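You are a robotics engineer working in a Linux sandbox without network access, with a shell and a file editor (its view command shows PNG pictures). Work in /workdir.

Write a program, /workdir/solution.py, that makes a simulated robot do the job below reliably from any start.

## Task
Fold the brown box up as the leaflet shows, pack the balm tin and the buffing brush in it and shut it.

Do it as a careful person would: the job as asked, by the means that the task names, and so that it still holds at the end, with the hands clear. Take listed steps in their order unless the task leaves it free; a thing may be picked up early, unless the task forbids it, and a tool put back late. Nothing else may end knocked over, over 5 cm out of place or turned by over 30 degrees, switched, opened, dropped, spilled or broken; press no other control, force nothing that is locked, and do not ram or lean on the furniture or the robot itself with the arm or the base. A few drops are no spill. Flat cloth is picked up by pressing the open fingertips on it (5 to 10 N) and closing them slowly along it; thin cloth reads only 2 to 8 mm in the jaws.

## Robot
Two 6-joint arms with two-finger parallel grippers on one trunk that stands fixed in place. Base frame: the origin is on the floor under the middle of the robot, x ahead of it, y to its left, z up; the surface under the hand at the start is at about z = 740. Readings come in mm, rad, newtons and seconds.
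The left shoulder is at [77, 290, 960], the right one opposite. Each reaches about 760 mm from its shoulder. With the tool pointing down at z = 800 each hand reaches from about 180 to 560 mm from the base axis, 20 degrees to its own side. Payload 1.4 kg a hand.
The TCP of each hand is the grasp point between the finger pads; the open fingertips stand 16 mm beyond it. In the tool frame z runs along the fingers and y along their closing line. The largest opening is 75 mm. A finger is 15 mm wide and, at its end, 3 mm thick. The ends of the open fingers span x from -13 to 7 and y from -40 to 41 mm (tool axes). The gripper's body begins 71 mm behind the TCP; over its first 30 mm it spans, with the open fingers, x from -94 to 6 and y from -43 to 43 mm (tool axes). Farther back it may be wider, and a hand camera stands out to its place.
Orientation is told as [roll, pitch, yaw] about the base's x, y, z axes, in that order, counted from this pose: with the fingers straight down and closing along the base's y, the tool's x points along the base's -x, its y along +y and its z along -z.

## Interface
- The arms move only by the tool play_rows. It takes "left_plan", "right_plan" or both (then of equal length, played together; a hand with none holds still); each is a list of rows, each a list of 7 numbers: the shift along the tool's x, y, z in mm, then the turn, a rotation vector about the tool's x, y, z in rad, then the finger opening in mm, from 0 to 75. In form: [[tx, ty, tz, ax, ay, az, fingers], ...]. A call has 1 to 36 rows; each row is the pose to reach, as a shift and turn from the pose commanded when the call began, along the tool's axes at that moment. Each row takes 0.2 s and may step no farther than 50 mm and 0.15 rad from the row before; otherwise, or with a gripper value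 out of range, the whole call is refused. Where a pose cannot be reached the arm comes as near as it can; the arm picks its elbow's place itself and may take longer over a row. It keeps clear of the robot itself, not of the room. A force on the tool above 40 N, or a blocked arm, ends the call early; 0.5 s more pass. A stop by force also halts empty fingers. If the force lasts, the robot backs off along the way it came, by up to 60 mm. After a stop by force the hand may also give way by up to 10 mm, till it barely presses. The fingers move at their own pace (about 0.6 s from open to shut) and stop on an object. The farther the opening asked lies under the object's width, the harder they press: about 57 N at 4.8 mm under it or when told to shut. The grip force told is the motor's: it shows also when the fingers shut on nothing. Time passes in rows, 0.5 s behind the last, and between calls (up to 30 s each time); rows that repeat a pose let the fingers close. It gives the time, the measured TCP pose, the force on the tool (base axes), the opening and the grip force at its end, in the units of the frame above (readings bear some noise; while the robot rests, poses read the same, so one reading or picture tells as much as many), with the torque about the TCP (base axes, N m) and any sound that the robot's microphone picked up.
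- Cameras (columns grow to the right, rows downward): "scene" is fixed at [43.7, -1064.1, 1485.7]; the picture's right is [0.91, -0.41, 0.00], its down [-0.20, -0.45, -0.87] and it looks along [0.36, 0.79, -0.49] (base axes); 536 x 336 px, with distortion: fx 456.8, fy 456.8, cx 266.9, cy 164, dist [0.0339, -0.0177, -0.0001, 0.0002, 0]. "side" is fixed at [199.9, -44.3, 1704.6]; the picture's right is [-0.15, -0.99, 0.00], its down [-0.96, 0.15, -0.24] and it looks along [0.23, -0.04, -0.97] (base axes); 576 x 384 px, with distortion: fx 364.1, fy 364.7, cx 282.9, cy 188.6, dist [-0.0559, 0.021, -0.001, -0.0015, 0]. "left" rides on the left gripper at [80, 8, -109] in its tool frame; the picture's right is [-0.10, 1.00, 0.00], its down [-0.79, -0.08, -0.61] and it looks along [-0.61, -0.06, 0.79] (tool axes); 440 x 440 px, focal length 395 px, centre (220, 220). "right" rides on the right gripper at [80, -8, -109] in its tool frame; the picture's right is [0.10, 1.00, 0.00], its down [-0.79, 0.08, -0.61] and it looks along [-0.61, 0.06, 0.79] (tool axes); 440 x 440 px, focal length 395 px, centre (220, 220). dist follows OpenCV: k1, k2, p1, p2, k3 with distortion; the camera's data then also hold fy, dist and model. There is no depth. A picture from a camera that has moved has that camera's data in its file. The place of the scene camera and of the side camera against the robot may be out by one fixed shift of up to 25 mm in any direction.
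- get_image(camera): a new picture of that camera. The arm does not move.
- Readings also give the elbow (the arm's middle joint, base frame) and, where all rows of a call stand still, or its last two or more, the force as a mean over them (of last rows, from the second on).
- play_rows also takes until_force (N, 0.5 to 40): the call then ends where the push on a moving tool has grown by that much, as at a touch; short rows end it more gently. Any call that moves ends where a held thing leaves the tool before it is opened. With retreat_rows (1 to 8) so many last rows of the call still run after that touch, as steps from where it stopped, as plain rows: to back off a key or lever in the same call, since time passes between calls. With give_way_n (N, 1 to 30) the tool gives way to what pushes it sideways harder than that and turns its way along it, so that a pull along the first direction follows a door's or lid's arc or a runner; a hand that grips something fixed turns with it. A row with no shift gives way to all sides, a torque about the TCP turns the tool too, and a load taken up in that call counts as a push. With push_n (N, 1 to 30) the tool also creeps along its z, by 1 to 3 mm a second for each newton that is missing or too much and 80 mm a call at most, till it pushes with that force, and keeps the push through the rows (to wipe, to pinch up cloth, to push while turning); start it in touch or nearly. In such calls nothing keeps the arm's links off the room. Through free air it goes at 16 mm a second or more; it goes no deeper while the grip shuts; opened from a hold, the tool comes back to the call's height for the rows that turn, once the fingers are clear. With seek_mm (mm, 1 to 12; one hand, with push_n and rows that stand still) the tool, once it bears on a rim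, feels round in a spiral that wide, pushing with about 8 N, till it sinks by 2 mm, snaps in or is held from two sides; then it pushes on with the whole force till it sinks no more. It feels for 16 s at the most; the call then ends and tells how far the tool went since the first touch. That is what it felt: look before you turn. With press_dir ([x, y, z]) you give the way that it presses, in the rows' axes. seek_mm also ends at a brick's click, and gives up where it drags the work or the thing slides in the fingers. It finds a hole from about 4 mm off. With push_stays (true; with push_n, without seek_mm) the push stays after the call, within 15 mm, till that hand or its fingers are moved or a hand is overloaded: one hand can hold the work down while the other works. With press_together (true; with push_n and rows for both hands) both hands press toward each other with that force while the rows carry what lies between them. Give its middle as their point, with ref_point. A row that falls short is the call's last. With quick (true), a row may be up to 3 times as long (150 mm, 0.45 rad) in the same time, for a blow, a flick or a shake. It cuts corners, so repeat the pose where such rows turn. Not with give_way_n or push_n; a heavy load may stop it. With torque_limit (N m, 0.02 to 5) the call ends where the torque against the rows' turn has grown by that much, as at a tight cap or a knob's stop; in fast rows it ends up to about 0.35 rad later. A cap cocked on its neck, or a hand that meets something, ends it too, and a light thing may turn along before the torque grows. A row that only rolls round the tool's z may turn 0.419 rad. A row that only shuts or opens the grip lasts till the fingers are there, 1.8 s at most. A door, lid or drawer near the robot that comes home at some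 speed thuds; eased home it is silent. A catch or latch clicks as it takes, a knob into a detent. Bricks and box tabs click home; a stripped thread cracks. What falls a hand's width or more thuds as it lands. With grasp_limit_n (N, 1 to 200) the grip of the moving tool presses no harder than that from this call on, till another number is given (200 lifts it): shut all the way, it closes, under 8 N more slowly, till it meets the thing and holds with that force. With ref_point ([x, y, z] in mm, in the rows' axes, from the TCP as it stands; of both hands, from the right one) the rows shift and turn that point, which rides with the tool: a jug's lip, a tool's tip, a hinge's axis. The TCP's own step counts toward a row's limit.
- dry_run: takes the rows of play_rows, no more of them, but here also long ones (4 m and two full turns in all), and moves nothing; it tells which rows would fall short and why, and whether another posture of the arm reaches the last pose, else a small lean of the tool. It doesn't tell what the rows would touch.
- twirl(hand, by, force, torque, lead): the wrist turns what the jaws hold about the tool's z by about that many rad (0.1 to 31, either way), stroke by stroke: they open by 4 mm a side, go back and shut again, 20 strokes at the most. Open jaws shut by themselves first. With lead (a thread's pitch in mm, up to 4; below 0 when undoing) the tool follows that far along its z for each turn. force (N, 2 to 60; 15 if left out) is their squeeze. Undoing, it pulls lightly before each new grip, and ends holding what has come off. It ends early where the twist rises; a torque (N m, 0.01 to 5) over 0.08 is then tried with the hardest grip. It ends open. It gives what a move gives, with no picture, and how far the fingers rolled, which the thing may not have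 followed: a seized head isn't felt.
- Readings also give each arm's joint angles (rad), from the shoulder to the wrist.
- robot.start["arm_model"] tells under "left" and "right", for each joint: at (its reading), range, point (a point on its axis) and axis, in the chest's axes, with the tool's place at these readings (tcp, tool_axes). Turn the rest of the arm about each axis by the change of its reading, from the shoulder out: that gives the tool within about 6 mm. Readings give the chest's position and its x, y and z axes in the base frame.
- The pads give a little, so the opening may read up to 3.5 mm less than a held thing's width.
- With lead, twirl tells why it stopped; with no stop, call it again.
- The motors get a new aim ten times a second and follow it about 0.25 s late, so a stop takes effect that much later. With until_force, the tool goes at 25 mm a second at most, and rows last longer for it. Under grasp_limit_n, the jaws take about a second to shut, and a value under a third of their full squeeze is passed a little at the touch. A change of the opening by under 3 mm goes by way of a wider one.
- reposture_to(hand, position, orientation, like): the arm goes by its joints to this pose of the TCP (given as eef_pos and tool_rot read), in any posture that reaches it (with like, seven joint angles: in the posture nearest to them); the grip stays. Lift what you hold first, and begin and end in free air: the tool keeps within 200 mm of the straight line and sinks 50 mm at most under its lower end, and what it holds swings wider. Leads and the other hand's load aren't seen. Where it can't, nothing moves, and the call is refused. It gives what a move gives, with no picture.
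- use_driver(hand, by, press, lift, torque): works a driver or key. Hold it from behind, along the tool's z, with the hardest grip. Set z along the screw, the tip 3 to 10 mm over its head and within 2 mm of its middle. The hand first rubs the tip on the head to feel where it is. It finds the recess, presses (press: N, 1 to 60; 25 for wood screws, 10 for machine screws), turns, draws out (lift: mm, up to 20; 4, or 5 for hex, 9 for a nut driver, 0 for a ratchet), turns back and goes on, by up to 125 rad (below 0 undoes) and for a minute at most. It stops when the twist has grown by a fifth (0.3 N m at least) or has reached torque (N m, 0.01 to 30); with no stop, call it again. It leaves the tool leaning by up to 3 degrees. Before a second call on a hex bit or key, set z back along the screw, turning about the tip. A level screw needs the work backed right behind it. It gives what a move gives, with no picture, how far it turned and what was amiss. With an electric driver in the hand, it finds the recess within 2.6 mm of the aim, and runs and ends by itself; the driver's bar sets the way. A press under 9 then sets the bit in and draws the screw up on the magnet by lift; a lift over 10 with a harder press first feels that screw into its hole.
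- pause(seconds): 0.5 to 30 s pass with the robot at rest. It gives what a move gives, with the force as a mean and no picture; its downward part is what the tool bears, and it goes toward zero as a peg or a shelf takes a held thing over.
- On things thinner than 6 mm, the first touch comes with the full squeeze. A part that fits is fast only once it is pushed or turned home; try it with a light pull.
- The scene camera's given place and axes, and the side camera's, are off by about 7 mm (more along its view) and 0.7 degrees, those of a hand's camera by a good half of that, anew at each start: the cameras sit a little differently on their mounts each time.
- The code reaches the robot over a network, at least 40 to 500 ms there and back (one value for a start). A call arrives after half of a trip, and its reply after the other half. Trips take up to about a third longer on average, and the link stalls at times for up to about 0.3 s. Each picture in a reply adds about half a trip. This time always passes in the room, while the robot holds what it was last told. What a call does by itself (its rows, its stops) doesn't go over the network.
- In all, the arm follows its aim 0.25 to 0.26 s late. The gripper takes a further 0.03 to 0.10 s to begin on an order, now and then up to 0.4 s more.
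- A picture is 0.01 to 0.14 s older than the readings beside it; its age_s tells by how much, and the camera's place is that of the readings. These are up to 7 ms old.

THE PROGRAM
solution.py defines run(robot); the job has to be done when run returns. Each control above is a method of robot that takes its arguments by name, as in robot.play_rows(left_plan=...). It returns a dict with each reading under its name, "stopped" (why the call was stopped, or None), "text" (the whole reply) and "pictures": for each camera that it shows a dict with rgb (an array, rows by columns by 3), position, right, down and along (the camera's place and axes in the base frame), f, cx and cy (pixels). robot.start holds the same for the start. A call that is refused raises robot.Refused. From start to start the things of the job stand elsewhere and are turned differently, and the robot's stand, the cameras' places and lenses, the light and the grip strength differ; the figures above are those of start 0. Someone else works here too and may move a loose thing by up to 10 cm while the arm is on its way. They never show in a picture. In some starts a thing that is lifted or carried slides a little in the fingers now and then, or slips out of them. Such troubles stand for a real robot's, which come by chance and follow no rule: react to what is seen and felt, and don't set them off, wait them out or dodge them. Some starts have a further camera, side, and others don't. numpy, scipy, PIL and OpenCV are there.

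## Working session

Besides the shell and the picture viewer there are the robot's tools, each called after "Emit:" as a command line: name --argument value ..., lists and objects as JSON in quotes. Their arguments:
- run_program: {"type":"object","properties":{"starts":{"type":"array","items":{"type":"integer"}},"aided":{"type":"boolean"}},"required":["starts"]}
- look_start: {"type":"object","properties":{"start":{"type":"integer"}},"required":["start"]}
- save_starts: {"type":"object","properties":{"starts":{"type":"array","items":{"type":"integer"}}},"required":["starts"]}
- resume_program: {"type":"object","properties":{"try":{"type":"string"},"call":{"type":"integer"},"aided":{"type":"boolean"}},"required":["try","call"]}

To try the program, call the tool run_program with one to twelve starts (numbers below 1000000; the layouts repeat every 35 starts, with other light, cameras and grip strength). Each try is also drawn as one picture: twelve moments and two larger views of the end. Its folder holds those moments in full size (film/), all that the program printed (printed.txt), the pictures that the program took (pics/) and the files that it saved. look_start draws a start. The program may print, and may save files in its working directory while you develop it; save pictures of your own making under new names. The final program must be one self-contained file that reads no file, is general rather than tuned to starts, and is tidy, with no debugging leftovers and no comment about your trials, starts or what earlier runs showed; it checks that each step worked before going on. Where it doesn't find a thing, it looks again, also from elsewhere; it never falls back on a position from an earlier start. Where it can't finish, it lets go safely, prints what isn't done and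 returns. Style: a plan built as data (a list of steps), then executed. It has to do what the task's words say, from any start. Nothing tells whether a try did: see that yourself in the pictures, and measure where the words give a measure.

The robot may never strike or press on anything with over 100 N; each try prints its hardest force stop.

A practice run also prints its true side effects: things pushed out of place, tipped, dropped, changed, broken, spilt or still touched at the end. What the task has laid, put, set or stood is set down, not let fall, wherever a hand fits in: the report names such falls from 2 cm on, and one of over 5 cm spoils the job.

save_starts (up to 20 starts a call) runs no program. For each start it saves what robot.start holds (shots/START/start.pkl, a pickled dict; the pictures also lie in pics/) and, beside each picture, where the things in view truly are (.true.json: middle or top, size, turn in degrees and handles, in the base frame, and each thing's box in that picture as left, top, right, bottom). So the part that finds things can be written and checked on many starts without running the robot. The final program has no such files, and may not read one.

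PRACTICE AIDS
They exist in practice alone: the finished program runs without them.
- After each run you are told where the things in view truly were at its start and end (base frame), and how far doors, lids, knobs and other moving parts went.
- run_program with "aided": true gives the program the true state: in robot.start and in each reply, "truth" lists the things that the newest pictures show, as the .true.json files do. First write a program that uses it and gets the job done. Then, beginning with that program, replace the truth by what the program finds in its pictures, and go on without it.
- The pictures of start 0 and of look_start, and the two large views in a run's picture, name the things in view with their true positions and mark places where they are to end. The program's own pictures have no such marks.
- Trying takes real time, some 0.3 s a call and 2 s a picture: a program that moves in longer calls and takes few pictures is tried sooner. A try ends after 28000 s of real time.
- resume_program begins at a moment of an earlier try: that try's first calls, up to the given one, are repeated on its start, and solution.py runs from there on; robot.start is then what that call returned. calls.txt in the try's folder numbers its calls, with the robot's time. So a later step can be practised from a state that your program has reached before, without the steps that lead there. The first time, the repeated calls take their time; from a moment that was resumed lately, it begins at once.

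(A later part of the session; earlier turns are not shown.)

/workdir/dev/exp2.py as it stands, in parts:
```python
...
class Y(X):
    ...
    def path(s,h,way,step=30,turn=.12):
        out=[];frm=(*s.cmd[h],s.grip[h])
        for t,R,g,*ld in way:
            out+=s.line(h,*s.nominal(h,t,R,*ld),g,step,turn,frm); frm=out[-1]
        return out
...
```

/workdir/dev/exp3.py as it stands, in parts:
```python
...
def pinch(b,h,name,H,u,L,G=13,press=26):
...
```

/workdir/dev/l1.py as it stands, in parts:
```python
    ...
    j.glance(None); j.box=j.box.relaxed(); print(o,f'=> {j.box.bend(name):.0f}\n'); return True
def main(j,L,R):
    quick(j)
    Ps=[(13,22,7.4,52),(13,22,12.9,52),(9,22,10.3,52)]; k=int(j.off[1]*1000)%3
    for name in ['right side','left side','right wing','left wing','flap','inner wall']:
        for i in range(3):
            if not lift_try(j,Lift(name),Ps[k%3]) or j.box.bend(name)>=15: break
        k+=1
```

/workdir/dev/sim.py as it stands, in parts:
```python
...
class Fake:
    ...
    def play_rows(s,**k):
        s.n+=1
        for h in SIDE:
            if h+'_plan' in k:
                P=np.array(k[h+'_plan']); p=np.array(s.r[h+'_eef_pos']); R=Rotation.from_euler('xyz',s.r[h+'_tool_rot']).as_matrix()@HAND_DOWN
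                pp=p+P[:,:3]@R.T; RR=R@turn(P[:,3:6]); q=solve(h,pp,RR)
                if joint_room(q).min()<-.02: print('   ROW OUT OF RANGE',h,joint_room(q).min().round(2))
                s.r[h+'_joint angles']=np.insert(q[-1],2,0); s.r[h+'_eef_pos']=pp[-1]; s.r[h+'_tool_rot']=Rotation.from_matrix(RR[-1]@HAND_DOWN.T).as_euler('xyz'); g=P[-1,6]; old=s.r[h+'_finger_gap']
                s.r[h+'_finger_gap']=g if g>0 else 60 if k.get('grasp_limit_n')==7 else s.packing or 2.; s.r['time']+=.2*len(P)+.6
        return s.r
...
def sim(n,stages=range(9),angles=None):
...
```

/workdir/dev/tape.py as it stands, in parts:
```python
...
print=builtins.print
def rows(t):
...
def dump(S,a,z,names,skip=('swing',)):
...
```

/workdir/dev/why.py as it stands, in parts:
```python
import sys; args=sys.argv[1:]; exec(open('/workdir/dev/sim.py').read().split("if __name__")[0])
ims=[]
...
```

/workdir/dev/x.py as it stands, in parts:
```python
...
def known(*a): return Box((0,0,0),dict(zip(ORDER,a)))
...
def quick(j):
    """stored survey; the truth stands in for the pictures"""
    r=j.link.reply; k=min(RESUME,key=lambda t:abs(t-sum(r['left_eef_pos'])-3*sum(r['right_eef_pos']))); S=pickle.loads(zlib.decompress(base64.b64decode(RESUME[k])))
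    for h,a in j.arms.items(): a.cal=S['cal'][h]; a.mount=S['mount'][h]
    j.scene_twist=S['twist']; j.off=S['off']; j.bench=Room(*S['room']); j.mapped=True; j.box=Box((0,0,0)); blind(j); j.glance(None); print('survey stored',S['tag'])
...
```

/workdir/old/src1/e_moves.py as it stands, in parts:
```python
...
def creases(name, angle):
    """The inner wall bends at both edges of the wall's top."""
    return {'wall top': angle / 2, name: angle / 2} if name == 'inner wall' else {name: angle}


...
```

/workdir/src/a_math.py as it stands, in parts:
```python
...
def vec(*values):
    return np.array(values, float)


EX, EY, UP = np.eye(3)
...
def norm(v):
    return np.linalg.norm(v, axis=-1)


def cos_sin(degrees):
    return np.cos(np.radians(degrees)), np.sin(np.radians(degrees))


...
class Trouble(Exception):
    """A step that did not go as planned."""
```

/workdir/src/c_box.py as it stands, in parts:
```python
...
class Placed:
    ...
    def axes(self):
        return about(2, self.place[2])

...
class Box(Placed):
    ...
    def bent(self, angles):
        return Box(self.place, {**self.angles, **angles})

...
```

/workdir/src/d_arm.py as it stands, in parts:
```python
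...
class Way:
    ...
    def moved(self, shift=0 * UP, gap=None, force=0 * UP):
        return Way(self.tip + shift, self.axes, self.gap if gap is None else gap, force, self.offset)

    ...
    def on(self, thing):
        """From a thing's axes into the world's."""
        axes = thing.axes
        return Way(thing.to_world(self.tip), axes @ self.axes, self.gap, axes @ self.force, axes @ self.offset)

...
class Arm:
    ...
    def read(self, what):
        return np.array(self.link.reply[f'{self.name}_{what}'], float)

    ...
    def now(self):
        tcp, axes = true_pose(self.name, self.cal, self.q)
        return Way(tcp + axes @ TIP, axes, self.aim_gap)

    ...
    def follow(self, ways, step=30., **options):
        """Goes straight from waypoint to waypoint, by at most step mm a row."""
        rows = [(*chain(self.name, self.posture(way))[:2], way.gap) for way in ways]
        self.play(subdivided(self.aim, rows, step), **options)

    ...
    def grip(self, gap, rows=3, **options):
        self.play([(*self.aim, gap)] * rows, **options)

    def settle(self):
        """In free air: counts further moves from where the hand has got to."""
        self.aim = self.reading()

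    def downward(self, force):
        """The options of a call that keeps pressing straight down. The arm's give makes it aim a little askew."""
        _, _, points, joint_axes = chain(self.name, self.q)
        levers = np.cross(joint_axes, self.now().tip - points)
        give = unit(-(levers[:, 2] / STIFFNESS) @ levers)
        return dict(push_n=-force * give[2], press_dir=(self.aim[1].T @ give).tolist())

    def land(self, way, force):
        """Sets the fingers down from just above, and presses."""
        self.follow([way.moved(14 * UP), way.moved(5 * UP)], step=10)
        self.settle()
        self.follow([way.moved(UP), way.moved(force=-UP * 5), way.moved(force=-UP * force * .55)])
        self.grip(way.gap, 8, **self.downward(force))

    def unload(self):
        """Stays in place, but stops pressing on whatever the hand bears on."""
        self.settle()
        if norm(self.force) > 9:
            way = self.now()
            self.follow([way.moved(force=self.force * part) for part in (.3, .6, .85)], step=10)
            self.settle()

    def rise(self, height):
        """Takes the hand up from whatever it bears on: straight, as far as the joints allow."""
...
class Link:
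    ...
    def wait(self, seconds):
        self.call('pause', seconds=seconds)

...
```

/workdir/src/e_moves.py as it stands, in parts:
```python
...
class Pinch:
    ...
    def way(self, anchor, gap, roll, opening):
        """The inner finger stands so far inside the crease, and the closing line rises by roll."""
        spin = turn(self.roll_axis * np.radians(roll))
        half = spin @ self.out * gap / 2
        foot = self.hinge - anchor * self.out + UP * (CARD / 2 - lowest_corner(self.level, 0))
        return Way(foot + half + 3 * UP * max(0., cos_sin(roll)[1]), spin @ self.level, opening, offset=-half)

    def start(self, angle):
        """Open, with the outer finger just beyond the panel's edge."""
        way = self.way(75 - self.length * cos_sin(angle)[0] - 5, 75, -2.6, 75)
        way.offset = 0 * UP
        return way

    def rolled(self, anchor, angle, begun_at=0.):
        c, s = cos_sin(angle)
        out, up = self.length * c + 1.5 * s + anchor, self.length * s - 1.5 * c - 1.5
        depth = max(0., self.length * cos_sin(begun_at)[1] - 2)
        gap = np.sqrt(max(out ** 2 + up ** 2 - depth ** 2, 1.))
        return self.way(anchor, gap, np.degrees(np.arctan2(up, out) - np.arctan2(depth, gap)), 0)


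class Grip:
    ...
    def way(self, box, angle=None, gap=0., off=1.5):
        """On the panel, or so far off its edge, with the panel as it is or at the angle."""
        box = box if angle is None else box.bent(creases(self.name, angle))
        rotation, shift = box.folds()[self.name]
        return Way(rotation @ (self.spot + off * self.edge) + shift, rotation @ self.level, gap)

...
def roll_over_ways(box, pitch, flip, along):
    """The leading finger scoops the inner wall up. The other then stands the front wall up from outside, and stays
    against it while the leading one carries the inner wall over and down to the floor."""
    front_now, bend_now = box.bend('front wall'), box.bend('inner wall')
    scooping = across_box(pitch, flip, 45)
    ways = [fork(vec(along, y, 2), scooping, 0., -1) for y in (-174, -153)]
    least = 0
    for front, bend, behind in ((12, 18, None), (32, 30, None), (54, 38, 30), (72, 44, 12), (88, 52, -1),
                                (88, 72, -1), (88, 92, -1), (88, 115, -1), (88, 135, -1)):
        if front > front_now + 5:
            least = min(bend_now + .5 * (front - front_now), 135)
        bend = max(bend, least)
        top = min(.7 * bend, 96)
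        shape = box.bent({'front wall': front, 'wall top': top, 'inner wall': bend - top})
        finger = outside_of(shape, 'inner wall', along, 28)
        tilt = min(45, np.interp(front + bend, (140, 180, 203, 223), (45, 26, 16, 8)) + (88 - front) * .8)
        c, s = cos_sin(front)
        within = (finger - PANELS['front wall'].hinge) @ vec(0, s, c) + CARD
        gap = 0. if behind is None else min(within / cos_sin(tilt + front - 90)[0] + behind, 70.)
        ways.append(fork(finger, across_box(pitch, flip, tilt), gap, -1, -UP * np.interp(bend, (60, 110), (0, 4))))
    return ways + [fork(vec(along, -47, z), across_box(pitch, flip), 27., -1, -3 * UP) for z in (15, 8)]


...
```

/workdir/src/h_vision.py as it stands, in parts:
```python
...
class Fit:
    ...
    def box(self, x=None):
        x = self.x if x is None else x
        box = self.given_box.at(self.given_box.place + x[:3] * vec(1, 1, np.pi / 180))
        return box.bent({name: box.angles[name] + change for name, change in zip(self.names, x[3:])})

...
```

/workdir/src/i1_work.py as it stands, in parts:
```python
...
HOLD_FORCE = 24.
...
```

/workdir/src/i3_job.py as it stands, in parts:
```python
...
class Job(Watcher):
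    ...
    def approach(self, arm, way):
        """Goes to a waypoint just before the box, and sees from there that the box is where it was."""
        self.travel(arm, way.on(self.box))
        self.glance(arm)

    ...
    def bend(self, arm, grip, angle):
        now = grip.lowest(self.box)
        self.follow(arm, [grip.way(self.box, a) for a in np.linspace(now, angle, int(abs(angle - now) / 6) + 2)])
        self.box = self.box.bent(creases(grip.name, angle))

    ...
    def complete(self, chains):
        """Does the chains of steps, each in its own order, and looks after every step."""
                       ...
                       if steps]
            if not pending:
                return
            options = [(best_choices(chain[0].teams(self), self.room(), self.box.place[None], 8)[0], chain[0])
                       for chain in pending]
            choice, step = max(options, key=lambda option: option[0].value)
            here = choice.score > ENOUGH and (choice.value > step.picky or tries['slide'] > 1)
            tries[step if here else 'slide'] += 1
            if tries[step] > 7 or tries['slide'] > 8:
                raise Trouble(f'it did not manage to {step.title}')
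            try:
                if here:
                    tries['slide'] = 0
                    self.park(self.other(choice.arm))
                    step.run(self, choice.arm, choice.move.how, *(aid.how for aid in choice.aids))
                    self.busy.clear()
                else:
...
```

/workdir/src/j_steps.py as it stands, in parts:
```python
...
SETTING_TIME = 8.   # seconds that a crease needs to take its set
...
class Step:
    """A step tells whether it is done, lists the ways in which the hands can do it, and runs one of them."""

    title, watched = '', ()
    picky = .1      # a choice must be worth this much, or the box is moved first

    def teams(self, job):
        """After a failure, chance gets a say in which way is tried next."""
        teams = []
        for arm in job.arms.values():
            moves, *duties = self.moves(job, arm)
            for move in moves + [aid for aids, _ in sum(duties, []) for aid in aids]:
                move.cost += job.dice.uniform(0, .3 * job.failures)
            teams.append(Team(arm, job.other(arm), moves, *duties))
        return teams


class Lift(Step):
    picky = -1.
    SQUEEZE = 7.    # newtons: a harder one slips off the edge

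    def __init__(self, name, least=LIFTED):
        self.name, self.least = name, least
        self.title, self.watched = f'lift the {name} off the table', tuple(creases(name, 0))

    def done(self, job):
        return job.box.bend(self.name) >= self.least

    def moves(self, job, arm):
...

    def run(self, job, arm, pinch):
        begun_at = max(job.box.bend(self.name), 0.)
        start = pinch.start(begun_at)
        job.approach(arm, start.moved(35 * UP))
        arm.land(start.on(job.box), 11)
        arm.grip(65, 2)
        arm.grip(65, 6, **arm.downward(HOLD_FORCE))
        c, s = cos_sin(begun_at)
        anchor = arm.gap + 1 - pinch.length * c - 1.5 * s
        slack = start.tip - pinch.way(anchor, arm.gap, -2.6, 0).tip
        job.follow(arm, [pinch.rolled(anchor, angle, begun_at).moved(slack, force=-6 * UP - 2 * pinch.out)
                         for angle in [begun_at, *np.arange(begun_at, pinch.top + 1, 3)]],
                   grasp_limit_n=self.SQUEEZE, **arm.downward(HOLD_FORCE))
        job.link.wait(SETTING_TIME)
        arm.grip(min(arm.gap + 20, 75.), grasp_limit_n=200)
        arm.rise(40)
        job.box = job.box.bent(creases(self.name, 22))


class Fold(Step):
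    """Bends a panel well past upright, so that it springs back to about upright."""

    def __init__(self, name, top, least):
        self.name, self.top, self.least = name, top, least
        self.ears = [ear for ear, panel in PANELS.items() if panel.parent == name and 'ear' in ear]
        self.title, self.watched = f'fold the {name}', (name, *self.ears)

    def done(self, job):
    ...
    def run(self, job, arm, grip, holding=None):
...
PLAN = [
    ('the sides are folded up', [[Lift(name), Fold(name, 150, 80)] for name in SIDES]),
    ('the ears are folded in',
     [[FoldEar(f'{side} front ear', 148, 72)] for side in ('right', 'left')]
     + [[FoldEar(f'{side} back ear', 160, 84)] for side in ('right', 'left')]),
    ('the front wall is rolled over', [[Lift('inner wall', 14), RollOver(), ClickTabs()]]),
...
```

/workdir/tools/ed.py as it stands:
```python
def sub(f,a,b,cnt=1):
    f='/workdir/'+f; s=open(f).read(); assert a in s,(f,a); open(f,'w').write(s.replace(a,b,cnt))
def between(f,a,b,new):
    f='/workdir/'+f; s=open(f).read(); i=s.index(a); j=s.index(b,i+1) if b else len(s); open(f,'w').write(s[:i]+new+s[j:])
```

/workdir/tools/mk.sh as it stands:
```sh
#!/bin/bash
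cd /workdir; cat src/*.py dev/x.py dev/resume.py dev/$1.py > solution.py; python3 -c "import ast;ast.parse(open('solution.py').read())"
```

```bash
cd /workdir && python3 - <<'E'
import sys
exec(open('/workdir/dev/tape.py').read().split("if __name__")[0])
for t in ['080_start12','079_start12','079_start5','078_start3','078_start7']:
    S=rows(t)
    for e in S['tape']:
        if e['r']['stopped']: print(t,e['a'],e['r']['text'].split('\n')[0][:300]); dump(S,e['n']-3,e['n']+1,['flap'])
S=rows('080_start5'); dump(S,1,36,['right side'],skip=())
E
```

```text
080_start12 {'right_plan': 2, 'grasp_limit_n': 9, 'push_n': np.float64(9.392100124255666), 'press_dir': [-0.6507057494069091, 0.6181681184381589, 0.4409650836919172]} time: 274.9
100 R land 3,253,6 F-2,1,1 g75 lag3,1,0 a1   
101 R land 2,254,0 F4,-1,22 g75 lag-6,-6,4 a1   
102 R grip 3,256,-1 F3,-2,23 g75 lag-5,-4,3 a1   
103 R grip 2,251,1 F1,0,6 g67 lag-6,-5,5 a1 box0,4,0  STOP 
104 R grip 1,251,1 F0,1,0 g75 lag0,-1,1 a1   
079_start12 {'right_plan': 2, 'grasp_limit_n': 18, 'push_n': np.float64(27.076551441423486), 'press_dir': [-0.20485189669449572, 0.3160750987754566, 0.9263542693563586]} time: 115.6
48 R land -88,196,9 F0,0,2 g75 lag2,2,3 a0   
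49 R land -89,197,-2 F2,-3,22 g74 lag-4,4,9 a0   
50 R grip -86,200,-6 F0,-3,30 g74 lag-1,7,5 a0   
51 R grip -87,198,-1 F0,-3,13 g72 lag-4,4,10 a0  STOP 
52 R grip -89,198,1 F0,0,-1 g75 lag-1,-1,2 a0   
079_start5 {'right_plan': 2, 'grasp_limit_n': 18, 'push_n': np.float64(15.106240302394015), 'press_dir': [-0.4376849858311428, 0.7234243956011477, 0.5339372594482493]} time: 13.1
3 R land 99,-1,6 F0,0,2 g75 lag-3,-1,0 a0   
4 R land 105,-2,-1 F-3,-1,21 g75 lag-9,6,6 a0   
5 R grip 108,-2,-2 F-3,-2,28 g75 lag-7,6,5 a0   
6 R grip 105,-3,0 F0,-2,12 g63 lag-6,7,7 a0 box4,0,1  STOP 
7 R grip 110,-2,0 F4,-1,11 g75 lag3,1,0 a0 box-2,1,-1   
078_start3 {'right_plan': 19, 'grasp_limit_n': 7.0, 'push_n': np.float64(21.29441150170517), 'press_dir': [0.34792241019716125, 0.3692063654991331, 0.861763689277704]} time: 195.2
76 R grip 102,3,0 F-3,-3,12 g74 lag-3,1,3 a0   
77 R grip 102,3,0 F0,1,11 g65 lag-3,2,3 a0   
78 R grip 104,6,-3 F-4,-2,25 g65 lag0,4,0 a0   
79 R run 104,3,1 F0,-5,5 g59 lag20,1,-12 a0  STOP 
While about to lift the right side off the table: the right arm stopped (row 3  at 40 N
80 R grip 101,3,2 F-2,-5,8 g75 lag-4,0,1 a0   
078_start7 {'right_plan': 2} time: 383.4
182 R land 97,-2,13 F0,2,2 g75 lag-6,-2,5 a0   
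183 R land 102,1,3 F1,2,16 g75 lag-5,-4,4 a0   
184 R grip 102,1,3 F3,4,14 g75 lag-5,-4,4 a0   
185 R grip 103,1,3 F0,0,5 g65 lag-4,-4,4 a0  STOP 
While about to lift the right side off the table: the right arm stopped (row 1  at 40 N
186 R grip 99,1,4 F1,1,2 g75 lag-4,0,1 a0   
1 L swing -52,-765,264 F-1,-2,2 g75 lag1,-3,0 a0   
2 R swing 107,1,37 F0,0,1 g75 lag5,1,1 a0   
3 R land 100,-1,7 F0,-1,3 g75 lag-3,-1,0 a0   
4 R land 103,-2,0 F-2,-2,21 g75 lag-8,4,4 a0   
5 R grip 105,-2,-1 F-2,-2,22 g75 lag-6,4,4 a0   
6 R grip 104,-3,-1 F1,-3,21 g65 lag-4,5,4 a0 box4,0,1   
7 R lift_t 91,-5,11 F-5,1,17 g45 lag17,-1,4 a9 box3,-1,0   
8 R wait 78,-10,2 F-5,-1,3 g0  a9 box15,-6,1   
9 R lift_t 106,-12,23 F-2,0,5 g75 lag22,-1,11 a9 box-3,2,0   
10 R rise 94,-11,41 F-1,1,-3 g75 lag-21,-1,-18 a9 box-8,0,-1   
right s r p0 (13, 22, 12.9, 52) | r-2 g64.8 in20 F1,21 a0 | r29 g45.1 in20 F-5,17 a9 a9 =>
11 R swing 111,-3,38 F-2,-1,-1 g75 lag10,-3,1 a9   
12 R land 96,1,10 F0,-1,2 g75 lag-7,1,4 a8   
13 R land 99,1,2 F-2,-4,24 g75 lag-10,7,6 a3 tilt3  
14 R grip 100,1,1 F-2,-3,24 g75 lag-10,7,6 a3 tilt3  
15 R grip 113,2,1 F3,-2,19 g13 lag2,8,5 a1 tilt1  
16 R grip 103,2,1 F1,-2,21 g38 lag-8,8,6 a1 tilt1  
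17 R unload 102,3,3 F3,0,3 g38 lag6,-4,-6 a1 tilt1  
18 R rise 99,3,70 F0,1,-4 g38 lag-4,-2,-3 a7   
right s r p0 (13, 22, 12.9, 52) | r-0 g13.1 in-15 F3,19 a1a place is out of the right arm'
19 R swing 105,-1,39 F1,1,1 g75 lag3,-1,2 a7   
20 R land 103,-1,7 F0,0,2 g75 lag1,-1,1 a7   
21 R land 104,-1,0 F1,-1,18 g75 lag-7,5,4 a7   
22 R grip 106,-1,-1 F-4,0,21 g75 lag-4,4,3 a7   
23 R grip 102,-2,-1 F2,-2,23 g67 lag-3,5,3 a7 box5,0,0   
24 R lift_t 97,-5,13 F-1,2,13 g57 lag19,1,5 a52   
25 R wait 96,-7,3 F2,0,3 g0  a20 box0,-4,-1   
26 R lift_t 123,-8,21 F0,0,4 g75 lag20,0,8 a19 box-3,1,0   
27 R rise 109,-9,41 F-1,2,-2 g75 lag-21,-3,-15 a19 box-7,0,-1   
right s r p0 (13, 22, 12.9, 52) | r-2 g67.4 in23 F2,23 a7 | r26 g57.4 in21 F-1,13 a52 a20 
28 R swing -104,-4,39 F6,0,0 g75 lag-2,-4,3 a19   
29 R land -98,1,7 F1,0,1 g75 lag5,1,1 a19   
30 R land -100,0,-2 F0,-1,19 g75 lag-6,5,11 a19   
31 R grip -100,0,-3 F0,-2,22 g74 lag-5,5,10 a19   
32 R grip -99,0,-3 F1,-2,22 g67 lag-8,5,9 a19 box-4,0,0   
33 R lift_t -84,1,11 F9,-3,26 g48 lag-20,4,13 a19   
34 R wait -64,-1,1 F1,-2,9 g0  a19 box-13,0,-1   
35 R lift_t -94,-2,22 F-2,0,7 g74 lag-20,-1,11 a19 box6,0,0   
36 R rise -81,0,33 F0,0,-3 g75 lag27,0,-24 a19 box14,1,2   
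```

```bash
cd /workdir && python3 - <<'E'
import sys; sys.path.insert(0,'tools')
from ed import *
between('src/j_steps.py',"    def run(self, job, arm, pinch):","class Fold(Step)",'''    def run(self, job, arm, pinch):
        begun_at = max(job.box.bend(self.name), 0.)
        start = pinch.start(begun_at)
        job.approach(arm, start.moved(35 * UP))
        arm.land(start.on(job.box), HOLD_FORCE)
        arm.grip(0, 2, grasp_limit_n=12, **arm.downward(HOLD_FORCE))
        c, s = cos_sin(begun_at)
        anchor = arm.gap - pinch.length * c - 1.5 * s
        if anchor < 7:
            raise Trouble(f'the finger missed the edge of the {self.name}')
        slack = start.tip - pinch.way(anchor, arm.gap, -2.6, 0).tip
        job.follow(arm, [pinch.rolled(anchor, angle, begun_at).moved(slack, force=-10 * UP - 2 * pinch.out)
                         for angle in np.arange(begun_at + 2.5, pinch.top + 1, 2.5)],
                   grasp_limit_n=18 if begun_at < 8 else 12, **arm.downward(HOLD_FORCE + 2))
        if arm.gap > pinch.length - 3:
            job.link.wait(SETTING_TIME / 2)
        arm.grip(min(arm.gap + 20, 75.), grasp_limit_n=200)
        arm.rise(40)
        job.box = job.box.bent(creases(self.name, 22))


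''')
sub('src/j_steps.py',"    SQUEEZE = 7.    # newtons: a harder one slips off the edge\n","    tries = 14\n")
sub('src/j_steps.py',"    picky = .1      # a choice must be worth this much, or the box is moved first\n","    picky = .1      # a choice must be worth this much, or the box is moved first\n    tries = 7\n")
sub('src/i3_job.py',"tries[step] > 7","tries[step] > step.tries")
sub('src/e_moves.py',"75 - self.length * cos_sin(angle)[0] - 5, 75","75 - self.length * cos_sin(angle)[0] - 7, 75")
between('src/d_arm.py',"    def land(self","    def unload",'''    def hover(self, way, step=10.):
        """In free air: gets to a waypoint, and creeps on while friction leaves the hand aside of it."""
        for _ in range(4):
            self.follow([way] * 2, step)
            self.settle()
            if norm((self.now().tip - way.tip) * vec(1, 1, .6)) < 2.5:
                break

    def land(self, way, force):
        """Sets the fingers down from just above, and presses."""
        self.hover(way.moved(8 * UP))
        self.follow([way.moved(3 * UP), way.moved(force=-UP * 3), way.moved(force=-UP * force * .5)])
        self.grip(way.gap, 8, **self.downward(force))

''')
sub('dev/sim.py',"60 if k.get('grasp_limit_n')==7 else","62 if k.get('grasp_limit_n') in(12,18) else")
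open('dev/f2.py','w').write('''def main(j,L,R):
    quick(j)
    for title,chains in PLAN: j.complete(chains)
''')
E
export OMP_NUM_THREADS=1 OPENBLAS_NUM_THREADS=1; python3 - <<'E'
exec(open('/workdir/dev/sim.py').read().split("if __name__")[0]); print=builtins.print
b=known(88,88,86,86,92,92,0,14,2); np.set_printoptions(precision=1,suppress=True)
for w in roll_over_ways(b,0,1,0):
    y=w.axes[:,1]*np.sign(w.axes[1,1]); print(w.tip,round(w.gap),'lead',(w.tip+y*w.gap/2)[1:],'outer',(w.tip-y*w.gap/2)[1:],'tilt',round(np.degrees(np.arcsin(w.axes[1,2]))))
E
```

```text
[   0. -174.    2.] 0 lead [-174.    2.] outer [-174.    2.] tilt 45
[   0. -153.    2.] 0 lead [-153.    2.] outer [-153.    2.] tilt 45
[   0.  -143.6   28. ] 0 lead [-143.6   28. ] outer [-143.6   28. ] tilt 45
[   0.  -125.5   54.3] 0 lead [-125.5   54.3] outer [-125.5   54.3] tilt 45
[   0.  -114.9   51.7] 55 lead [-95.6  71. ] outer [-134.2   32.3] tilt 45
[  0.  -83.7  57.5] 44 lead [-68.2  72.9] outer [-99.1  42.1] tilt 45
[  0.  -60.4  52.9] 39 lead [-45.7  65.8] outer [-75.1  40.1] tilt 41
[  0.  -58.5  48.3] 40 lead [-42.1  60. ] outer [-74.9  36.6] tilt 36
[  0.  -56.8  40.4] 40 lead [-39.   49.1] outer [-74.6  31.7] tilt 26
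[  0.  -57.2  31.3] 36 lead [-40.   36.3] outer [-74.4  26.4] tilt 16
[  0.  -59.5  24.1] 30 lead [-44.7  26.2] outer [-74.2  22. ] tilt 8
[  0.  -60.5  15. ] 27 lead [-47.  15.] outer [-74.  15.] tilt 0
[  0.  -60.5   8. ] 27 lead [-47.   8.] outer [-74.   8.] tilt 0
```

```bash
cd /workdir && grep -n "^def roll_over_ways" -A22 runs/077_start0/solution.py; grep -n "^class RollOver" -A45 runs/077_start0/solution.py | tail -26; python3 dev/tape.py 077_start12 301 318 fw wt iw | cut -c1-100
```

```text
753:def roll_over_ways(pitch, flip, along):
754-    """The leading finger scoops the inner wall up. The other then stands the front wall up from outside, and stays
755-    against it while the leading one carries the inner wall over and down."""
756-    ways = []
757-    for y, z, gap, tilt, down in (
758-            (-174, 0, 0, 45, 0), (-153, 0, 0, 45, 0), (-148, 26, 0, 45, 0), (-133, 50, 0, 45, 0),
759-            (-110, 68, 40, 45, 0), (-85, 75, 64, 45, 0), (-60, 71, 64, 45, 0), (-41, 62, 54, 45, 0),
760-            (-37, 52, 46, 35, 2), (-36, 42, 42, 24, 3), (-40, 29, 35, 15, 4), (-48, 20, 26, 8, 4),
761-            (-56, 14, 18, 0, 3), (-62, 12, 12, 0, 0), (-65, 12, 6, 0, 0), (-62, 14, 12, 0, 0), (-62, 22, 12, 0, 0)):
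762-        axes = across_box(pitch, flip, tilt)
763-        tip = vec(along, y, z - lowest_corner(axes, 0)) - gap / 2 * flip * axes[:, 1]
764-        ways.append(Way(tip, axes, gap, -down * UP))
765-    return ways
766-
767-
768-def blended(ways):
769-    """More waypoints between these, so that the opening changes in step with the rest; by 3 mm at the least."""
770-    fine = ways[:1]
771-    for a, b in zip(ways, ways[1:]):
772-        count, spin = max(int(abs(b.gap - a.gap) / 3.2), 1), turn_vector(b.axes @ a.axes.T)
773-        fine += [Way(a.tip + (b.tip - a.tip) * t, turn(spin * t) @ a.axes, a.gap + (b.gap - a.gap) * t,
774-                     a.force + (b.force - a.force) * t) for t in np.arange(1, count + 1) / count]
775-    return fine
2126-        arm.get_to(ways[0].moved(1.5 * UP).on(job.box), 5)
2127-        job.follow(arm, blended(ways), step=6)
2128-        job.box = job.box.bent(self.ROLLED)
2129-        arm.grip(7.6, 4)
2130-        arm.grip(7.6, 12, **arm.downward(28))
2131-        arm.grip(13)
2132-        arm.grip(30)
2133-        arm.rise(80)
2134-        job.other(arm).rise(HOVER)
2135-
2136-
2137-class ClickTabs(Step):
2138-    title, watched = 'press the tabs home', RollOver.watched
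2139-
2140-    def done(self, job):
2141-        return job.link.clicks >= 2
2142-
2143-    def moves(self, job, arm):
2144-        moves = []
2145-        for tilt, flip, along in itertools.product((0, 12, -12, 25, -25), FLIPS, (0, 8, -8)):
2146-            way = on_front_wall(tilt, flip, along)
2147-            moves.append(Move(way, [way.moved(35 * UP), way], abs(tilt) * .012 + abs(along) * .01,
2148-                              [(-60, -70), (60, -70)]))
2149-        return moves,
2150-
2151-    def run(self, job, arm, way):
302 R run -3,-169,18 F-2,2,2 g0 lag-4,6,6 a0,19,1   
303 R get_to 3,-174,6 F0,0,2 g0 lag3,1,1 a0,19,1   
304 R get_to 1,-174,4 F0,1,1 g0 lag3,1,1 a0,19,1   
305 R run 2,-100,52 F2,-5,0 g64  a69,38,9   
306 R run 2,-69,18 F0,0,-2 g12  a89,70,105  STOP 
307 R run 1,-68,22 F4,-2,-3 g12 lag1,0,-1 a89,70,104 tilt1  
308 R grip 2,-70,22 F2,-1,-1 g9 lag0,-1,-1 a90,70,110 box-2,0,0 tilt1  
309 R grip -2,-69,10 F-1,-1,25 g9 lag-9,1,-13 a90,80,101 box-5,2,0   click
310 R grip -15,-68,3 F0,0,3 g14 lag-24,3,-20 a90,78,101   
311 R grip -15,-74,4 F-2,-3,4 g30 lag-24,-1,-20 a90,78,101 box-1,3,-1   
312 R rise -16,-71,80 F0,0,-3 g30 lag-1,3,-3 a90,78,101   
313 L rise 7,35,49 F-1,0,-2 g0 lag-1,2,-9 a90,78,101   
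```

```bash
cd /workdir && python3 - <<'E'
import sys; sys.path.insert(0,'tools')
from ed import *
sub('src/e_moves.py',"(54, 38, 30), (72, 44, 12), (88, 52, -1),\n                                (88, 72, -1),","(54, 38, 38), (72, 44, 30), (88, 52, 12),\n                                (88, 72, 1),")
sub('src/e_moves.py',"np.interp(front + bend, (140, 180, 203, 223), (45, 26, 16, 8))","np.interp(front + bend, (140, 160, 180, 203, 223), (45, 40, 28, 16, 8))")
E
tools/mk.sh f2; export OMP_NUM_THREADS=1 OPENBLAS_NUM_THREADS=1; python3 dev/sim.py 3
```

```text
3 ok slides 7 asides 0 [381.  32.] 174 90 calls 314 cpu 57
```

Emit:
run_program --starts '[0,3,5,12,7]' --aided true

```text
start 0: the program ran to its end; ended at 1212 s after 452 calls; force stops 1, the hardest at 40 N; side effects: none; picture: runs/081_start0/film.png
truly, at the start (base frame, mm): brown box middle [440.0, -101.0, 741.0], turned -148.0 degrees; balm tin middle [366.0, 123.0, 752.0], turned 37.0 degrees; brown box inside top [441.0, -103.0, 743.0], turned -148.0 degrees; buffing brush middle [637.0, 54.0, 754.0], turned 19.0 degrees; brown box right side middle [344.0, -161.0, 741.0], turned to 0.0 degrees (shut 90.0, open 0.0); brown box right front ear middle [294.0, -81.0, 741.0], turned to -0.0 degrees (shut 90.0, open 0.0); brown box inner wall middle [364.0, 19.0, 741.0], turned to 0.0 degrees (shut 90.0, open 0.0); brown box wall top middle [377.0, -1.0, 741.0], turned to -0.0 degrees (shut 90.0, open 0.0); brown box right back ear middle [394.0, -240.0, 741.0], turned to 0.0 degrees (shut 90.0, open 0.0); brown box front wall middle [391.0, -22.0, 741.0], turned to -0.0 degrees (shut 90.0, open 0.0); brown box left front ear middle [485.0, 39.0, 741.0], turned to -0.0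 degrees (shut 90.0, open 0.0); brown box back wall middle [490.0, -180.0, 741.0], turned to -0.0 degrees (shut 90.0, open 0.0); brown box right lid wing middle [450.0, -312.0, 741.0], turned to 0.0 degrees (shut 90.0, open 0.0); brown box lid middle [536.0, -255.0, 741.0], turned to 0.0 degrees (shut 90.0, open 0.0); brown box left side middle [536.0, -41.0, 741.0], turned to 0.0 degrees (shut 90.0, open 0.0); brown box left back ear middle [585.0, -120.0, 741.0], turned to 0.0 degrees (shut 90.0, open 0.0)
truly, at the end (base frame, mm): brown box middle [420.0, -254.0, 741.0], turned -11.0 degrees; balm tin middle [366.0, 123.0, 752.0], turned 37.0 degrees; brown box inside top [420.0, -252.0, 743.0], turned -11.0 degrees; buffing brush middle [637.0, 54.0, 754.0], turned 19.0 degrees; brown box left side middle [329.0, -236.0, 763.0], turned to 86.5 degrees (shut 90.0, open 0.0); brown box left front ear middle [341.0, -311.0, 765.0], turned to 84.8 degrees (shut 90.0, open 0.0); brown box left back ear middle [366.0, -172.0, 764.0], turned to 85.7 degrees (shut 90.0, open 0.0); brown box inner wall middle [403.0, -337.0, 796.0], turned to 67.5 degrees (shut 90.0, open 0.0); brown box front wall middle [403.0, -337.0, 759.0], turned to 51.9 degrees (shut 90.0, open 0.0); brown box wall top middle [400.0, -351.0, 779.0], turned to 19.7 degrees (shut 90.0, open 0.0); brown box back wall middle [438.0, -163.0, 741.0], turned to 0.0 degrees (shut 90.0, open 0.0); brown box right front ear middle [470.0, -335.0, 764.0], turned to 86.7 degrees (shut 90.0, open 0.0); brown box right back ear middle [500.0, -202.0, 764.0], turned to 93.2 degrees (shut 90.0, open 0.0); brown box right side middle [511.0, -272.0, 763.0], turned to 86.7 degrees (shut 90.0, open 0.0); brown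 box left lid wing middle [355.0, -53.0, 742.0], turned to 0.1 degrees (shut 90.0, open 0.0); brown box lid middle [455.0, -76.0, 742.0], turned to -0.0 degrees (shut 90.0, open 0.0)
truly, parts that move: brown box right side turns from 90 (shut) to 0 (open) degrees: 0 at the start, 0 to 146.3 on the way, 86.7 at the end; brown box right front ear turns from 90 (shut) to 0 (open) degrees: -0 at the start, -23.4 to 146.5 on the way, 86.7 at the end; brown box inner wall turns from 90 (shut) to 0 (open) degrees: 0 at the start, 0 to 118.3 on the way, 67.5 at the end; brown box wall top turns from 90 (shut) to 0 (open) degrees: -0 at the start, -0 to 96.6 on the way, 19.7 at the end; brown box right back ear turns from 90 (shut) to 0 (open) degrees: 0 at the start, -23.9 to 158.1 on the way, 93.2 at the end; brown box front wall turns from 90 (shut) to 0 (open) degrees: -0 at the start, -0.3 to 92.6 on the way, 51.9 at the end; brown box left front ear turns from 90 (shut) to 0 (open) degrees: -0 at the start, -27.8 to 143.2 on the way, 84.8 at the end; brown box back wall turns from 90 (shut) to 0 (open) degrees: -0 at the start, -0.7 to 0.8 on the way, 0 at the end
ERR

start 3: the program ran to its end; ended at 1130 s after 376 calls; force stops 0; side effects: none; picture: runs/081_start3/film.png
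truly, at the start (base frame, mm): brown box middle [431.0, -93.0, 741.0], turned 144.0 degrees; balm tin middle [441.0, 124.0, 752.0], turned -102.0 degrees; brown box inside top [430.0, -94.0, 743.0], turned 144.0 degrees; buffing brush middle [564.0, 168.0, 754.0], turned -71.0 degrees; brown box right back ear middle [285.0, -100.0, 741.0], turned to 0.0 degrees (shut 90.0, open 0.0); brown box back wall middle [375.0, -168.0, 741.0], turned to -0.0 degrees (shut 90.0, open 0.0); brown box right side middle [339.0, -26.0, 741.0], turned to 0.0 degrees (shut 90.0, open 0.0); brown box right lid wing middle [238.0, -180.0, 741.0], turned to 0.0 degrees (shut 90.0, open 0.0); brown box lid middle [323.0, -239.0, 741.0], turned to -0.0 degrees (shut 90.0, open 0.0); brown box left back ear middle [467.0, -234.0, 741.0], turned to 0.0 degrees (shut 90.0, open 0.0); brown box right front ear middle [396.0, 51.0, 741.0], turned to -0.0 degrees (shut 90.0, open 0.0); brown box lid flap middle [274.0, -306.0, 741.0], turned to 0.0 degrees (shut 90.0, open 0.0); brown box front wall middle [486.0, -18.0, 741.0], turned to -0.0 degrees (shut 90.0, open 0.0); brown box left lid wing middle [405.0, -302.0, 741.0], turned to 0.0 degrees (shut 90.0, open 0.0); brown box left side middle [522.0, -160.0, 741.0], turned to 0.0 degrees (shut 90.0, open 0.0); brown box wall top middle [501.0, 3.0, 741.0], turned to -0.0 degrees (shut 90.0, open 0.0)
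truly, at the end (base frame, mm): brown box middle [349.0, -39.0, 742.0], turned -168.0 degrees; balm tin middle [442.0, 125.0, 752.0], turned -103.0 degrees; brown box inside top [350.0, -41.0, 743.0], turned -168.0 degrees; buffing brush middle [564.0, 168.0, 754.0], turned -71.0 degrees; brown box inner wall middle [332.0, 43.0, 795.0], turned to 69.7 degrees (shut 90.0, open 0.0); brown box wall top middle [329.0, 58.0, 779.0], turned to 19.5 degrees (shut 90.0, open 0.0); brown box right back ear middle [297.0, -127.0, 764.0], turned to 73.5 degrees (shut 90.0, open 0.0); brown box front wall middle [332.0, 44.0, 759.0], turned to 51.7 degrees (shut 90.0, open 0.0); brown box left front ear middle [399.0, 42.0, 764.0], turned to 87.2 degrees (shut 90.0, open 0.0); brown box right side middle [259.0, -58.0, 763.0], turned to 87.3 degrees (shut 90.0, open 0.0); brown box right front ear middle [271.0, 16.0, 764.0], turned to 85.0 degrees (shut 90.0, open 0.0); brown box back wall middle [369.0, -130.0, 742.0], turned to 0.1 degrees (shut 90.0, open 0.0); brown box left side middle [440.0, -20.0, 763.0], turned to 87.3 degrees (shut 90.0, open 0.0); brown box left back ear middle [432.0, -97.0, 764.0], turned to 78.0 degrees (shut 90.0, open 0.0); brown box lid middle [387.0, -217.0, 742.0], turned to -0.1 degrees (shut 90.0, open 0.0); brown box right lid wing middle [287.0, -241.0, 742.0], turned to 0.4 degrees (shut 90.0, open 0.0)
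truly, parts that move: brown box right back ear turns from 90 (shut) to 0 (open) degrees: 0 at the start, -25.7 to 153.1 on the way, 73.5 at the end; brown box back wall turns from 90 (shut) to 0 (open) degrees: -0 at the start, -2.2 to 4.1 on the way, 0.1 at the end; brown box right side turns from 90 (shut) to 0 (open) degrees: 0 at the start, 0 to 146.9 on the way, 87.3 at the end; brown box right lid wing turns from 90 (shut) to 0 (open) degrees: 0 at the start, 0 to 0.6 on the way, 0.4 at the end; brown box lid turns from 90 (shut) to 0 (open) degrees: -0 at the start, -0.6 to 2.5 on the way, -0.1 at the end; brown box left back ear turns from 90 (shut) to 0 (open) degrees: 0 at the start, -24.7 to 159.2 on the way, 78 at the end; brown box right front ear turns from 90 (shut) to 0 (open) degrees: -0 at the start, -25.2 to 140.9 on the way, 85 at the end; brown box lid flap turns from 90 (shut) to 0 (open) degrees: 0 at the start, 0 to 0.3 on the way, 0.3 at the end
ERR

start 5: the program ran to its end; ended at 1216 s after 475 calls; force stops 4, the hardest at 41 N; side effects: none; picture: runs/081_start5/film.png
truly, at the start (base frame, mm): brown box middle [420.0, -127.0, 741.0], turned -150.0 degrees; balm tin middle [437.0, 128.0, 752.0], turned 175.0 degrees; brown box inside top [421.0, -129.0, 743.0], turned -150.0 degrees; buffing brush middle [557.0, 97.0, 754.0], turned -133.0 degrees; brown box right front ear middle [275.0, -102.0, 741.0], turned to -0.0 degrees (shut 90.0, open 0.0); brown box right side middle [323.0, -185.0, 741.0], turned to 0.0 degrees (shut 90.0, open 0.0); brown box front wall middle [373.0, -47.0, 741.0], turned to -0.0 degrees (shut 90.0, open 0.0); brown box wall top middle [360.0, -25.0, 741.0], turned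 to -0.0 degrees (shut 90.0, open 0.0); brown box inner wall middle [348.0, -4.0, 741.0], turned to 0.0 degrees (shut 90.0, open 0.0); brown box right back ear middle [370.0, -264.0, 741.0], turned to 0.0 degrees (shut 90.0, open 0.0); brown box back wall middle [468.0, -208.0, 741.0], turned to -0.0 degrees (shut 90.0, open 0.0); brown box left front ear middle [469.0, 12.0, 741.0], turned to -0.0 degrees (shut 90.0, open 0.0); brown box left side middle [518.0, -70.0, 741.0], turned to 0.0 degrees (shut 90.0, open 0.0); brown box right lid wing middle [425.0, -338.0, 741.0], turned to 0.0 degrees (shut 90.0, open 0.0); brown box left back ear middle [565.0, -150.0, 741.0], turned to 0.0 degrees (shut 90.0, open 0.0); brown box lid middle [512.0, -283.0, 741.0], turned to 0.0 degrees (shut 90.0, open 0.0)
truly, at the end (base frame, mm): brown box middle [395.0, 40.0, 741.0], turned 176.0 degrees; balm tin middle [429.0, 43.0, 755.0], turned -170.0 degrees; brown box inside top [395.0, 39.0, 743.0], turned 176.0 degrees; buffing brush middle [351.0, 43.0, 757.0], turned 85.0 degrees; brown box wall top middle [401.0, 109.0, 785.0], turned to 88.7 degrees (shut 90.0, open 0.0); brown box lid flap middle [400.0, 100.0, 765.0], turned to 85.4 degrees (shut 90.0, open 0.0); brown box lid middle [395.0, 33.0, 783.0], turned to 94.1 degrees (shut 90.0, open 0.0); brown box inner wall middle [400.0, 105.0, 764.0], turned to 90.3 degrees (shut 90.0, open 0.0); brown box front wall middle [401.0, 112.0, 763.0], turned to 89.3 degrees (shut 90.0, open 0.0); brown box back wall middle [390.0, -32.0, 763.0], turned to 87.1 degrees (shut 90.0, open 0.0); brown box left front ear middle [465.0, 104.0, 763.0], turned to 89.5 degrees (shut 90.0, open 0.0); brown box left back ear middle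 [457.0, -33.0, 763.0], turned to 89.3 degrees (shut 90.0, open 0.0); brown box right back ear middle [323.0, -23.0, 763.0], turned to 89.3 degrees (shut 90.0, open 0.0); brown box left lid wing middle [482.0, 29.0, 767.0], turned to 87.6 degrees (shut 90.0, open 0.0); brown box left side middle [487.0, 33.0, 763.0], turned to 90.1 degrees (shut 90.0, open 0.0); brown box right lid wing middle [308.0, 43.0, 767.0], turned to 88.0 degrees (shut 90.0, open 0.0)
truly, parts that move: brown box right front ear turns from 90 (shut) to 0 (open) degrees: -0 at the start, -25.5 to 146.7 on the way, 89.5 at the end; brown box right side turns from 90 (shut) to 0 (open) degrees: 0 at the start, 0 to 147 on the way, 89.5 at the end; brown box front wall turns from 90 (shut) to 0 (open) degrees: -0 at the start, -0.3 to 90.6 on the way, 89.3 at the end; brown box wall top turns from 90 (shut) to 0 (open) degrees: -0 at the start, -0 to 95 on the way, 88.7 at the end; brown box inner wall turns from 90 (shut) to 0 (open) degrees: 0 at the start, 0 to 106.5 on the way, 90.3 at the end; brown box right back ear turns from 90 (shut) to 0 (open) degrees: 0 at the start, -25.9 to 151.1 on the way, 89.3 at the end; brown box back wall turns from 90 (shut) to 0 (open) degrees: -0 at the start, -2.6 to 90.7 on the way, 87.1 at the end; brown box left front ear turns from 90 (shut) to 0 (open) degrees: -0 at the start, -27.8 to 145.7 on the way, 89.5 at the end

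start 12: the program ran to its end; ended at 1164 s after 453 calls; force stops 2, the hardest at 40 N; side effects: none; picture: runs/081_start12/film.png
truly, at the start (base frame, mm): brown box middle [533.0, -150.0, 741.0], turned 125.0 degrees; balm tin middle [343.0, 113.0, 752.0], turned -76.0 degrees; brown box inside top [531.0, -151.0, 743.0], turned 125.0 degrees; buffing brush middle [496.0, 96.0, 754.0], turned -119.0 degrees; brown box right lid wing middle [323.0, -171.0, 741.0], turned to 0.0 degrees (shut 90.0, open 0.0); brown box lid middle [384.0, -254.0, 741.0], turned to 0.0 degrees (shut 90.0, open 0.0); brown box lid flap middle [315.0, -302.0, 741.0], turned to 0.0 degrees (shut 90.0, open 0.0); brown box right back ear middle [392.0, -111.0, 741.0], turned to 0.0 degrees (shut 90.0, open 0.0); brown box back wall middle [456.0, -204.0, 741.0], turned to -0.0 degrees (shut 90.0, open 0.0); brown box left lid wing middle [441.0, -340.0, 741.0], turned to 0.0 degrees (shut 90.0, open 0.0); brown box left back ear middle [521.0, -296.0, 741.0], turned to 0.0 degrees (shut 90.0, open 0.0); brown box right side middle [468.0, -57.0, 741.0], turned to 0.0 degrees (shut 90.0, open 0.0); brown box left side middle [597.0, -243.0, 741.0], turned to 0.0 degrees (shut 90.0, open 0.0); brown box front wall middle [609.0, -97.0, 741.0], turned to -0.0 degrees (shut 90.0, open 0.0); brown box right front ear middle [546.0, -3.0, 741.0], turned to -0.0 degrees (shut 90.0, open 0.0); brown box wall top middle [630.0, -83.0, 741.0], turned to -0.0 degrees (shut 90.0, open 0.0)
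truly, at the end (base frame, mm): brown box middle [387.0, 56.0, 741.0], turned 176.0 degrees; balm tin middle [335.0, 42.0, 755.0], turned -97.0 degrees; brown box inside top [387.0, 54.0, 743.0], turned 176.0 degrees; buffing brush middle [430.0, 45.0, 757.0], turned -93.0 degrees; brown box wall top middle [392.0, 125.0, 785.0], turned to 80.3 degrees (shut 90.0, open 0.0); brown box lid flap middle [391.0, 116.0, 767.0], turned to 86.3 degrees (shut 90.0, open 0.0); brown box inner wall middle [391.0, 121.0, 765.0], turned to 98.6 degrees (shut 90.0, open 0.0); brown box lid middle [387.0, 49.0, 784.0], turned to 93.1 degrees (shut 90.0, open 0.0); brown box front wall middle [392.0, 128.0, 763.0], turned to 89.4 degrees (shut 90.0, open 0.0); brown box back wall middle [383.0, -16.0, 763.0], turned to 87.0 degrees (shut 90.0, open 0.0); brown box left front ear middle [456.0, 120.0, 763.0], turned to 89.5 degrees (shut 90.0, open 0.0); brown box right front ear middle [327.0, 129.0, 763.0], turned to 89.5 degrees (shut 90.0, open 0.0); brown box left back ear middle [450.0, -16.0, 763.0], turned to 89.3 degrees (shut 90.0, open 0.0); brown box right back ear middle [316.0, -8.0, 763.0], turned to 89.3 degrees (shut 90.0, open 0.0); brown box left lid wing middle [474.0, 46.0, 768.0], turned to 88.3 degrees (shut 90.0, open 0.0); brown box right lid wing middle [300.0, 57.0, 768.0], turned to 88.5 degrees (shut 90.0, open 0.0)
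truly, parts that move: brown box right lid wing turns from 90 (shut) to 0 (open) degrees: 0 at the start, 0 to 149.3 on the way, 88.5 at the end; brown box lid turns from 90 (shut) to 0 (open) degrees: 0 at the start, -0.7 to 93.1 on the way, 93.1 at the end; brown box lid flap turns from 90 (shut) to 0 (open) degrees: 0 at the start, 0 to 120.7 on the way, 86.3 at the end; brown box right back ear turns from 90 (shut) to 0 (open) degrees: 0 at the start, -27.8 to 153.2 on the way, 89.3 at the end; brown box back wall turns from 90 (shut) to 0 (open) degrees: -0 at the start, -1.7 to 90.7 on the way, 87 at the end; brown box left lid wing turns from 90 (shut) to 0 (open) degrees: 0 at the start, 0 to 149.2 on the way, 88.3 at the end; brown box left back ear turns from 90 (shut) to 0 (open) degrees: 0 at the start, -25.1 to 159.1 on the way, 89.3 at the end; brown box right side turns from 90 (shut) to 0 (open) degrees: 0 at the start, 0 to 147.9 on the way, 89.5 at the end

start 7: the program ran to its end; ended at 1031 s after 411 calls; force stops 5, the hardest at 43 N; side effects: none; picture: runs/081_start7/film.png
truly, at the start (base frame, mm): brown box middle [473.0, -292.0, 741.0], turned 154.0 degrees; balm tin middle [518.0, 70.0, 752.0], turned 100.0 degrees; brown box inside top [472.0, -293.0, 743.0], turned 154.0 degrees; buffing brush middle [557.0, -80.0, 754.0], turned 136.0 degrees; brown box lid flap middle [357.0, -530.0, 741.0], turned to 0.0 degrees (shut 90.0, open 0.0); buckle tab middle [380.0, -716.0, 755.0], turned -90.0 degrees; strap rest middle [380.0, -718.0, 746.0], turned -90.0 degrees; brown box right lid wing middle [300.0, -412.0, 741.0], turned to 0.0 degrees (shut 90.0, open 0.0); brown box lid middle [394.0, -455.0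, 741.0], turned to 0.0 degrees (shut 90.0, open 0.0); brown box left lid wing middle [485.0, -502.0, 741.0], turned to 0.0 degrees (shut 90.0, open 0.0); brown box right back ear middle [331.0, -326.0, 741.0], turned to 0.0 degrees (shut 90.0, open 0.0); brown box back wall middle [432.0, -376.0, 741.0], turned to -0.0 degrees (shut 90.0, open 0.0); washer rest middle [432.0, -885.0, 746.0], turned -90.0 degrees; brown box left back ear middle [534.0, -424.0, 741.0], turned to 0.0 degrees (shut 90.0, open 0.0); brown box right side middle [371.0, -242.0, 741.0], turned to 0.0 degrees (shut 90.0, open 0.0); backing strap middle [515.0, -880.0, 756.0], turned -90.0 degrees
truly, at the end (base frame, mm): brown box middle [409.0, -150.0, 741.0], turned -175.0 degrees; balm tin middle [518.0, 70.0, 752.0], turned 100.0 degrees; brown box inside top [409.0, -152.0, 743.0], turned -175.0 degrees; buffing brush middle [557.0, -80.0, 754.0], turned 136.0 degrees; brown box inner wall middle [402.0, -66.0, 795.0], turned to 69.7 degrees (shut 90.0, open 0.0); brown box wall top middle [401.0, -51.0, 779.0], turned to 19.1 degrees (shut 90.0, open 0.0); brown box front wall middle [402.0, -66.0, 758.0], turned to 51.5 degrees (shut 90.0, open 0.0); brown box right front ear middle [338.0, -86.0, 764.0], turned to 84.9 degrees (shut 90.0, open 0.0); brown box right back ear middle [347.0, -224.0, 764.0], turned to 90.9 degrees (shut 90.0, open 0.0); brown box back wall middle [417.0, -243.0, 741.0], turned to 0.0 degrees (shut 90.0, open 0.0); brown box left front ear middle [468.0, -76.0, 764.0], turned to 87.3 degrees (shut 90.0, open 0.0); brown box left back ear middle [483.0, -211.0, 764.0], turned to 93.3 degrees (shut 90.0, open 0.0); brown box right side middle [317.0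, -158.0, 763.0], turned to 87.2 degrees (shut 90.0, open 0.0); brown box left side middle [501.0, -142.0, 763.0], turned to 87.2 degrees (shut 90.0, open 0.0); brown box lid middle [425.0, -331.0, 741.0], turned to -0.0 degrees (shut 90.0, open 0.0); brown box right lid wing middle [322.0, -343.0, 742.0], turned to 0.5 degrees (shut 90.0, open 0.0)
truly, parts that move: brown box lid flap turns from 90 (shut) to 0 (open) degrees: 0 at the start, 0 to 0.3 on the way, 0.3 at the end; brown box right lid wing turns from 90 (shut) to 0 (open) degrees: 0 at the start, 0 to 0.7 on the way, 0.5 at the end; brown box lid turns from 90 (shut) to 0 (open) degrees: 0 at the start, -0.4 to 2.1 on the way, -0 at the end; brown box left lid wing turns from 90 (shut) to 0 (open) degrees: 0 at the start, 0 to 0.7 on the way, 0.5 at the end; brown box right back ear turns from 90 (shut) to 0 (open) degrees: 0 at the start, -29.8 to 153.6 on the way, 90.9 at the end; brown box back wall turns from 90 (shut) to 0 (open) degrees: -0 at the start, -2.5 to 0.8 on the way, 0 at the end; brown box left back ear turns from 90 (shut) to 0 (open) degrees: 0 at the start, -25.9 to 158.4 on the way, 93.3 at the end; brown box right side turns from 90 (shut) to 0 (open) degrees: 0 at the start, 0 to 148.6 on the way, 87.2 at the end
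ERR
```

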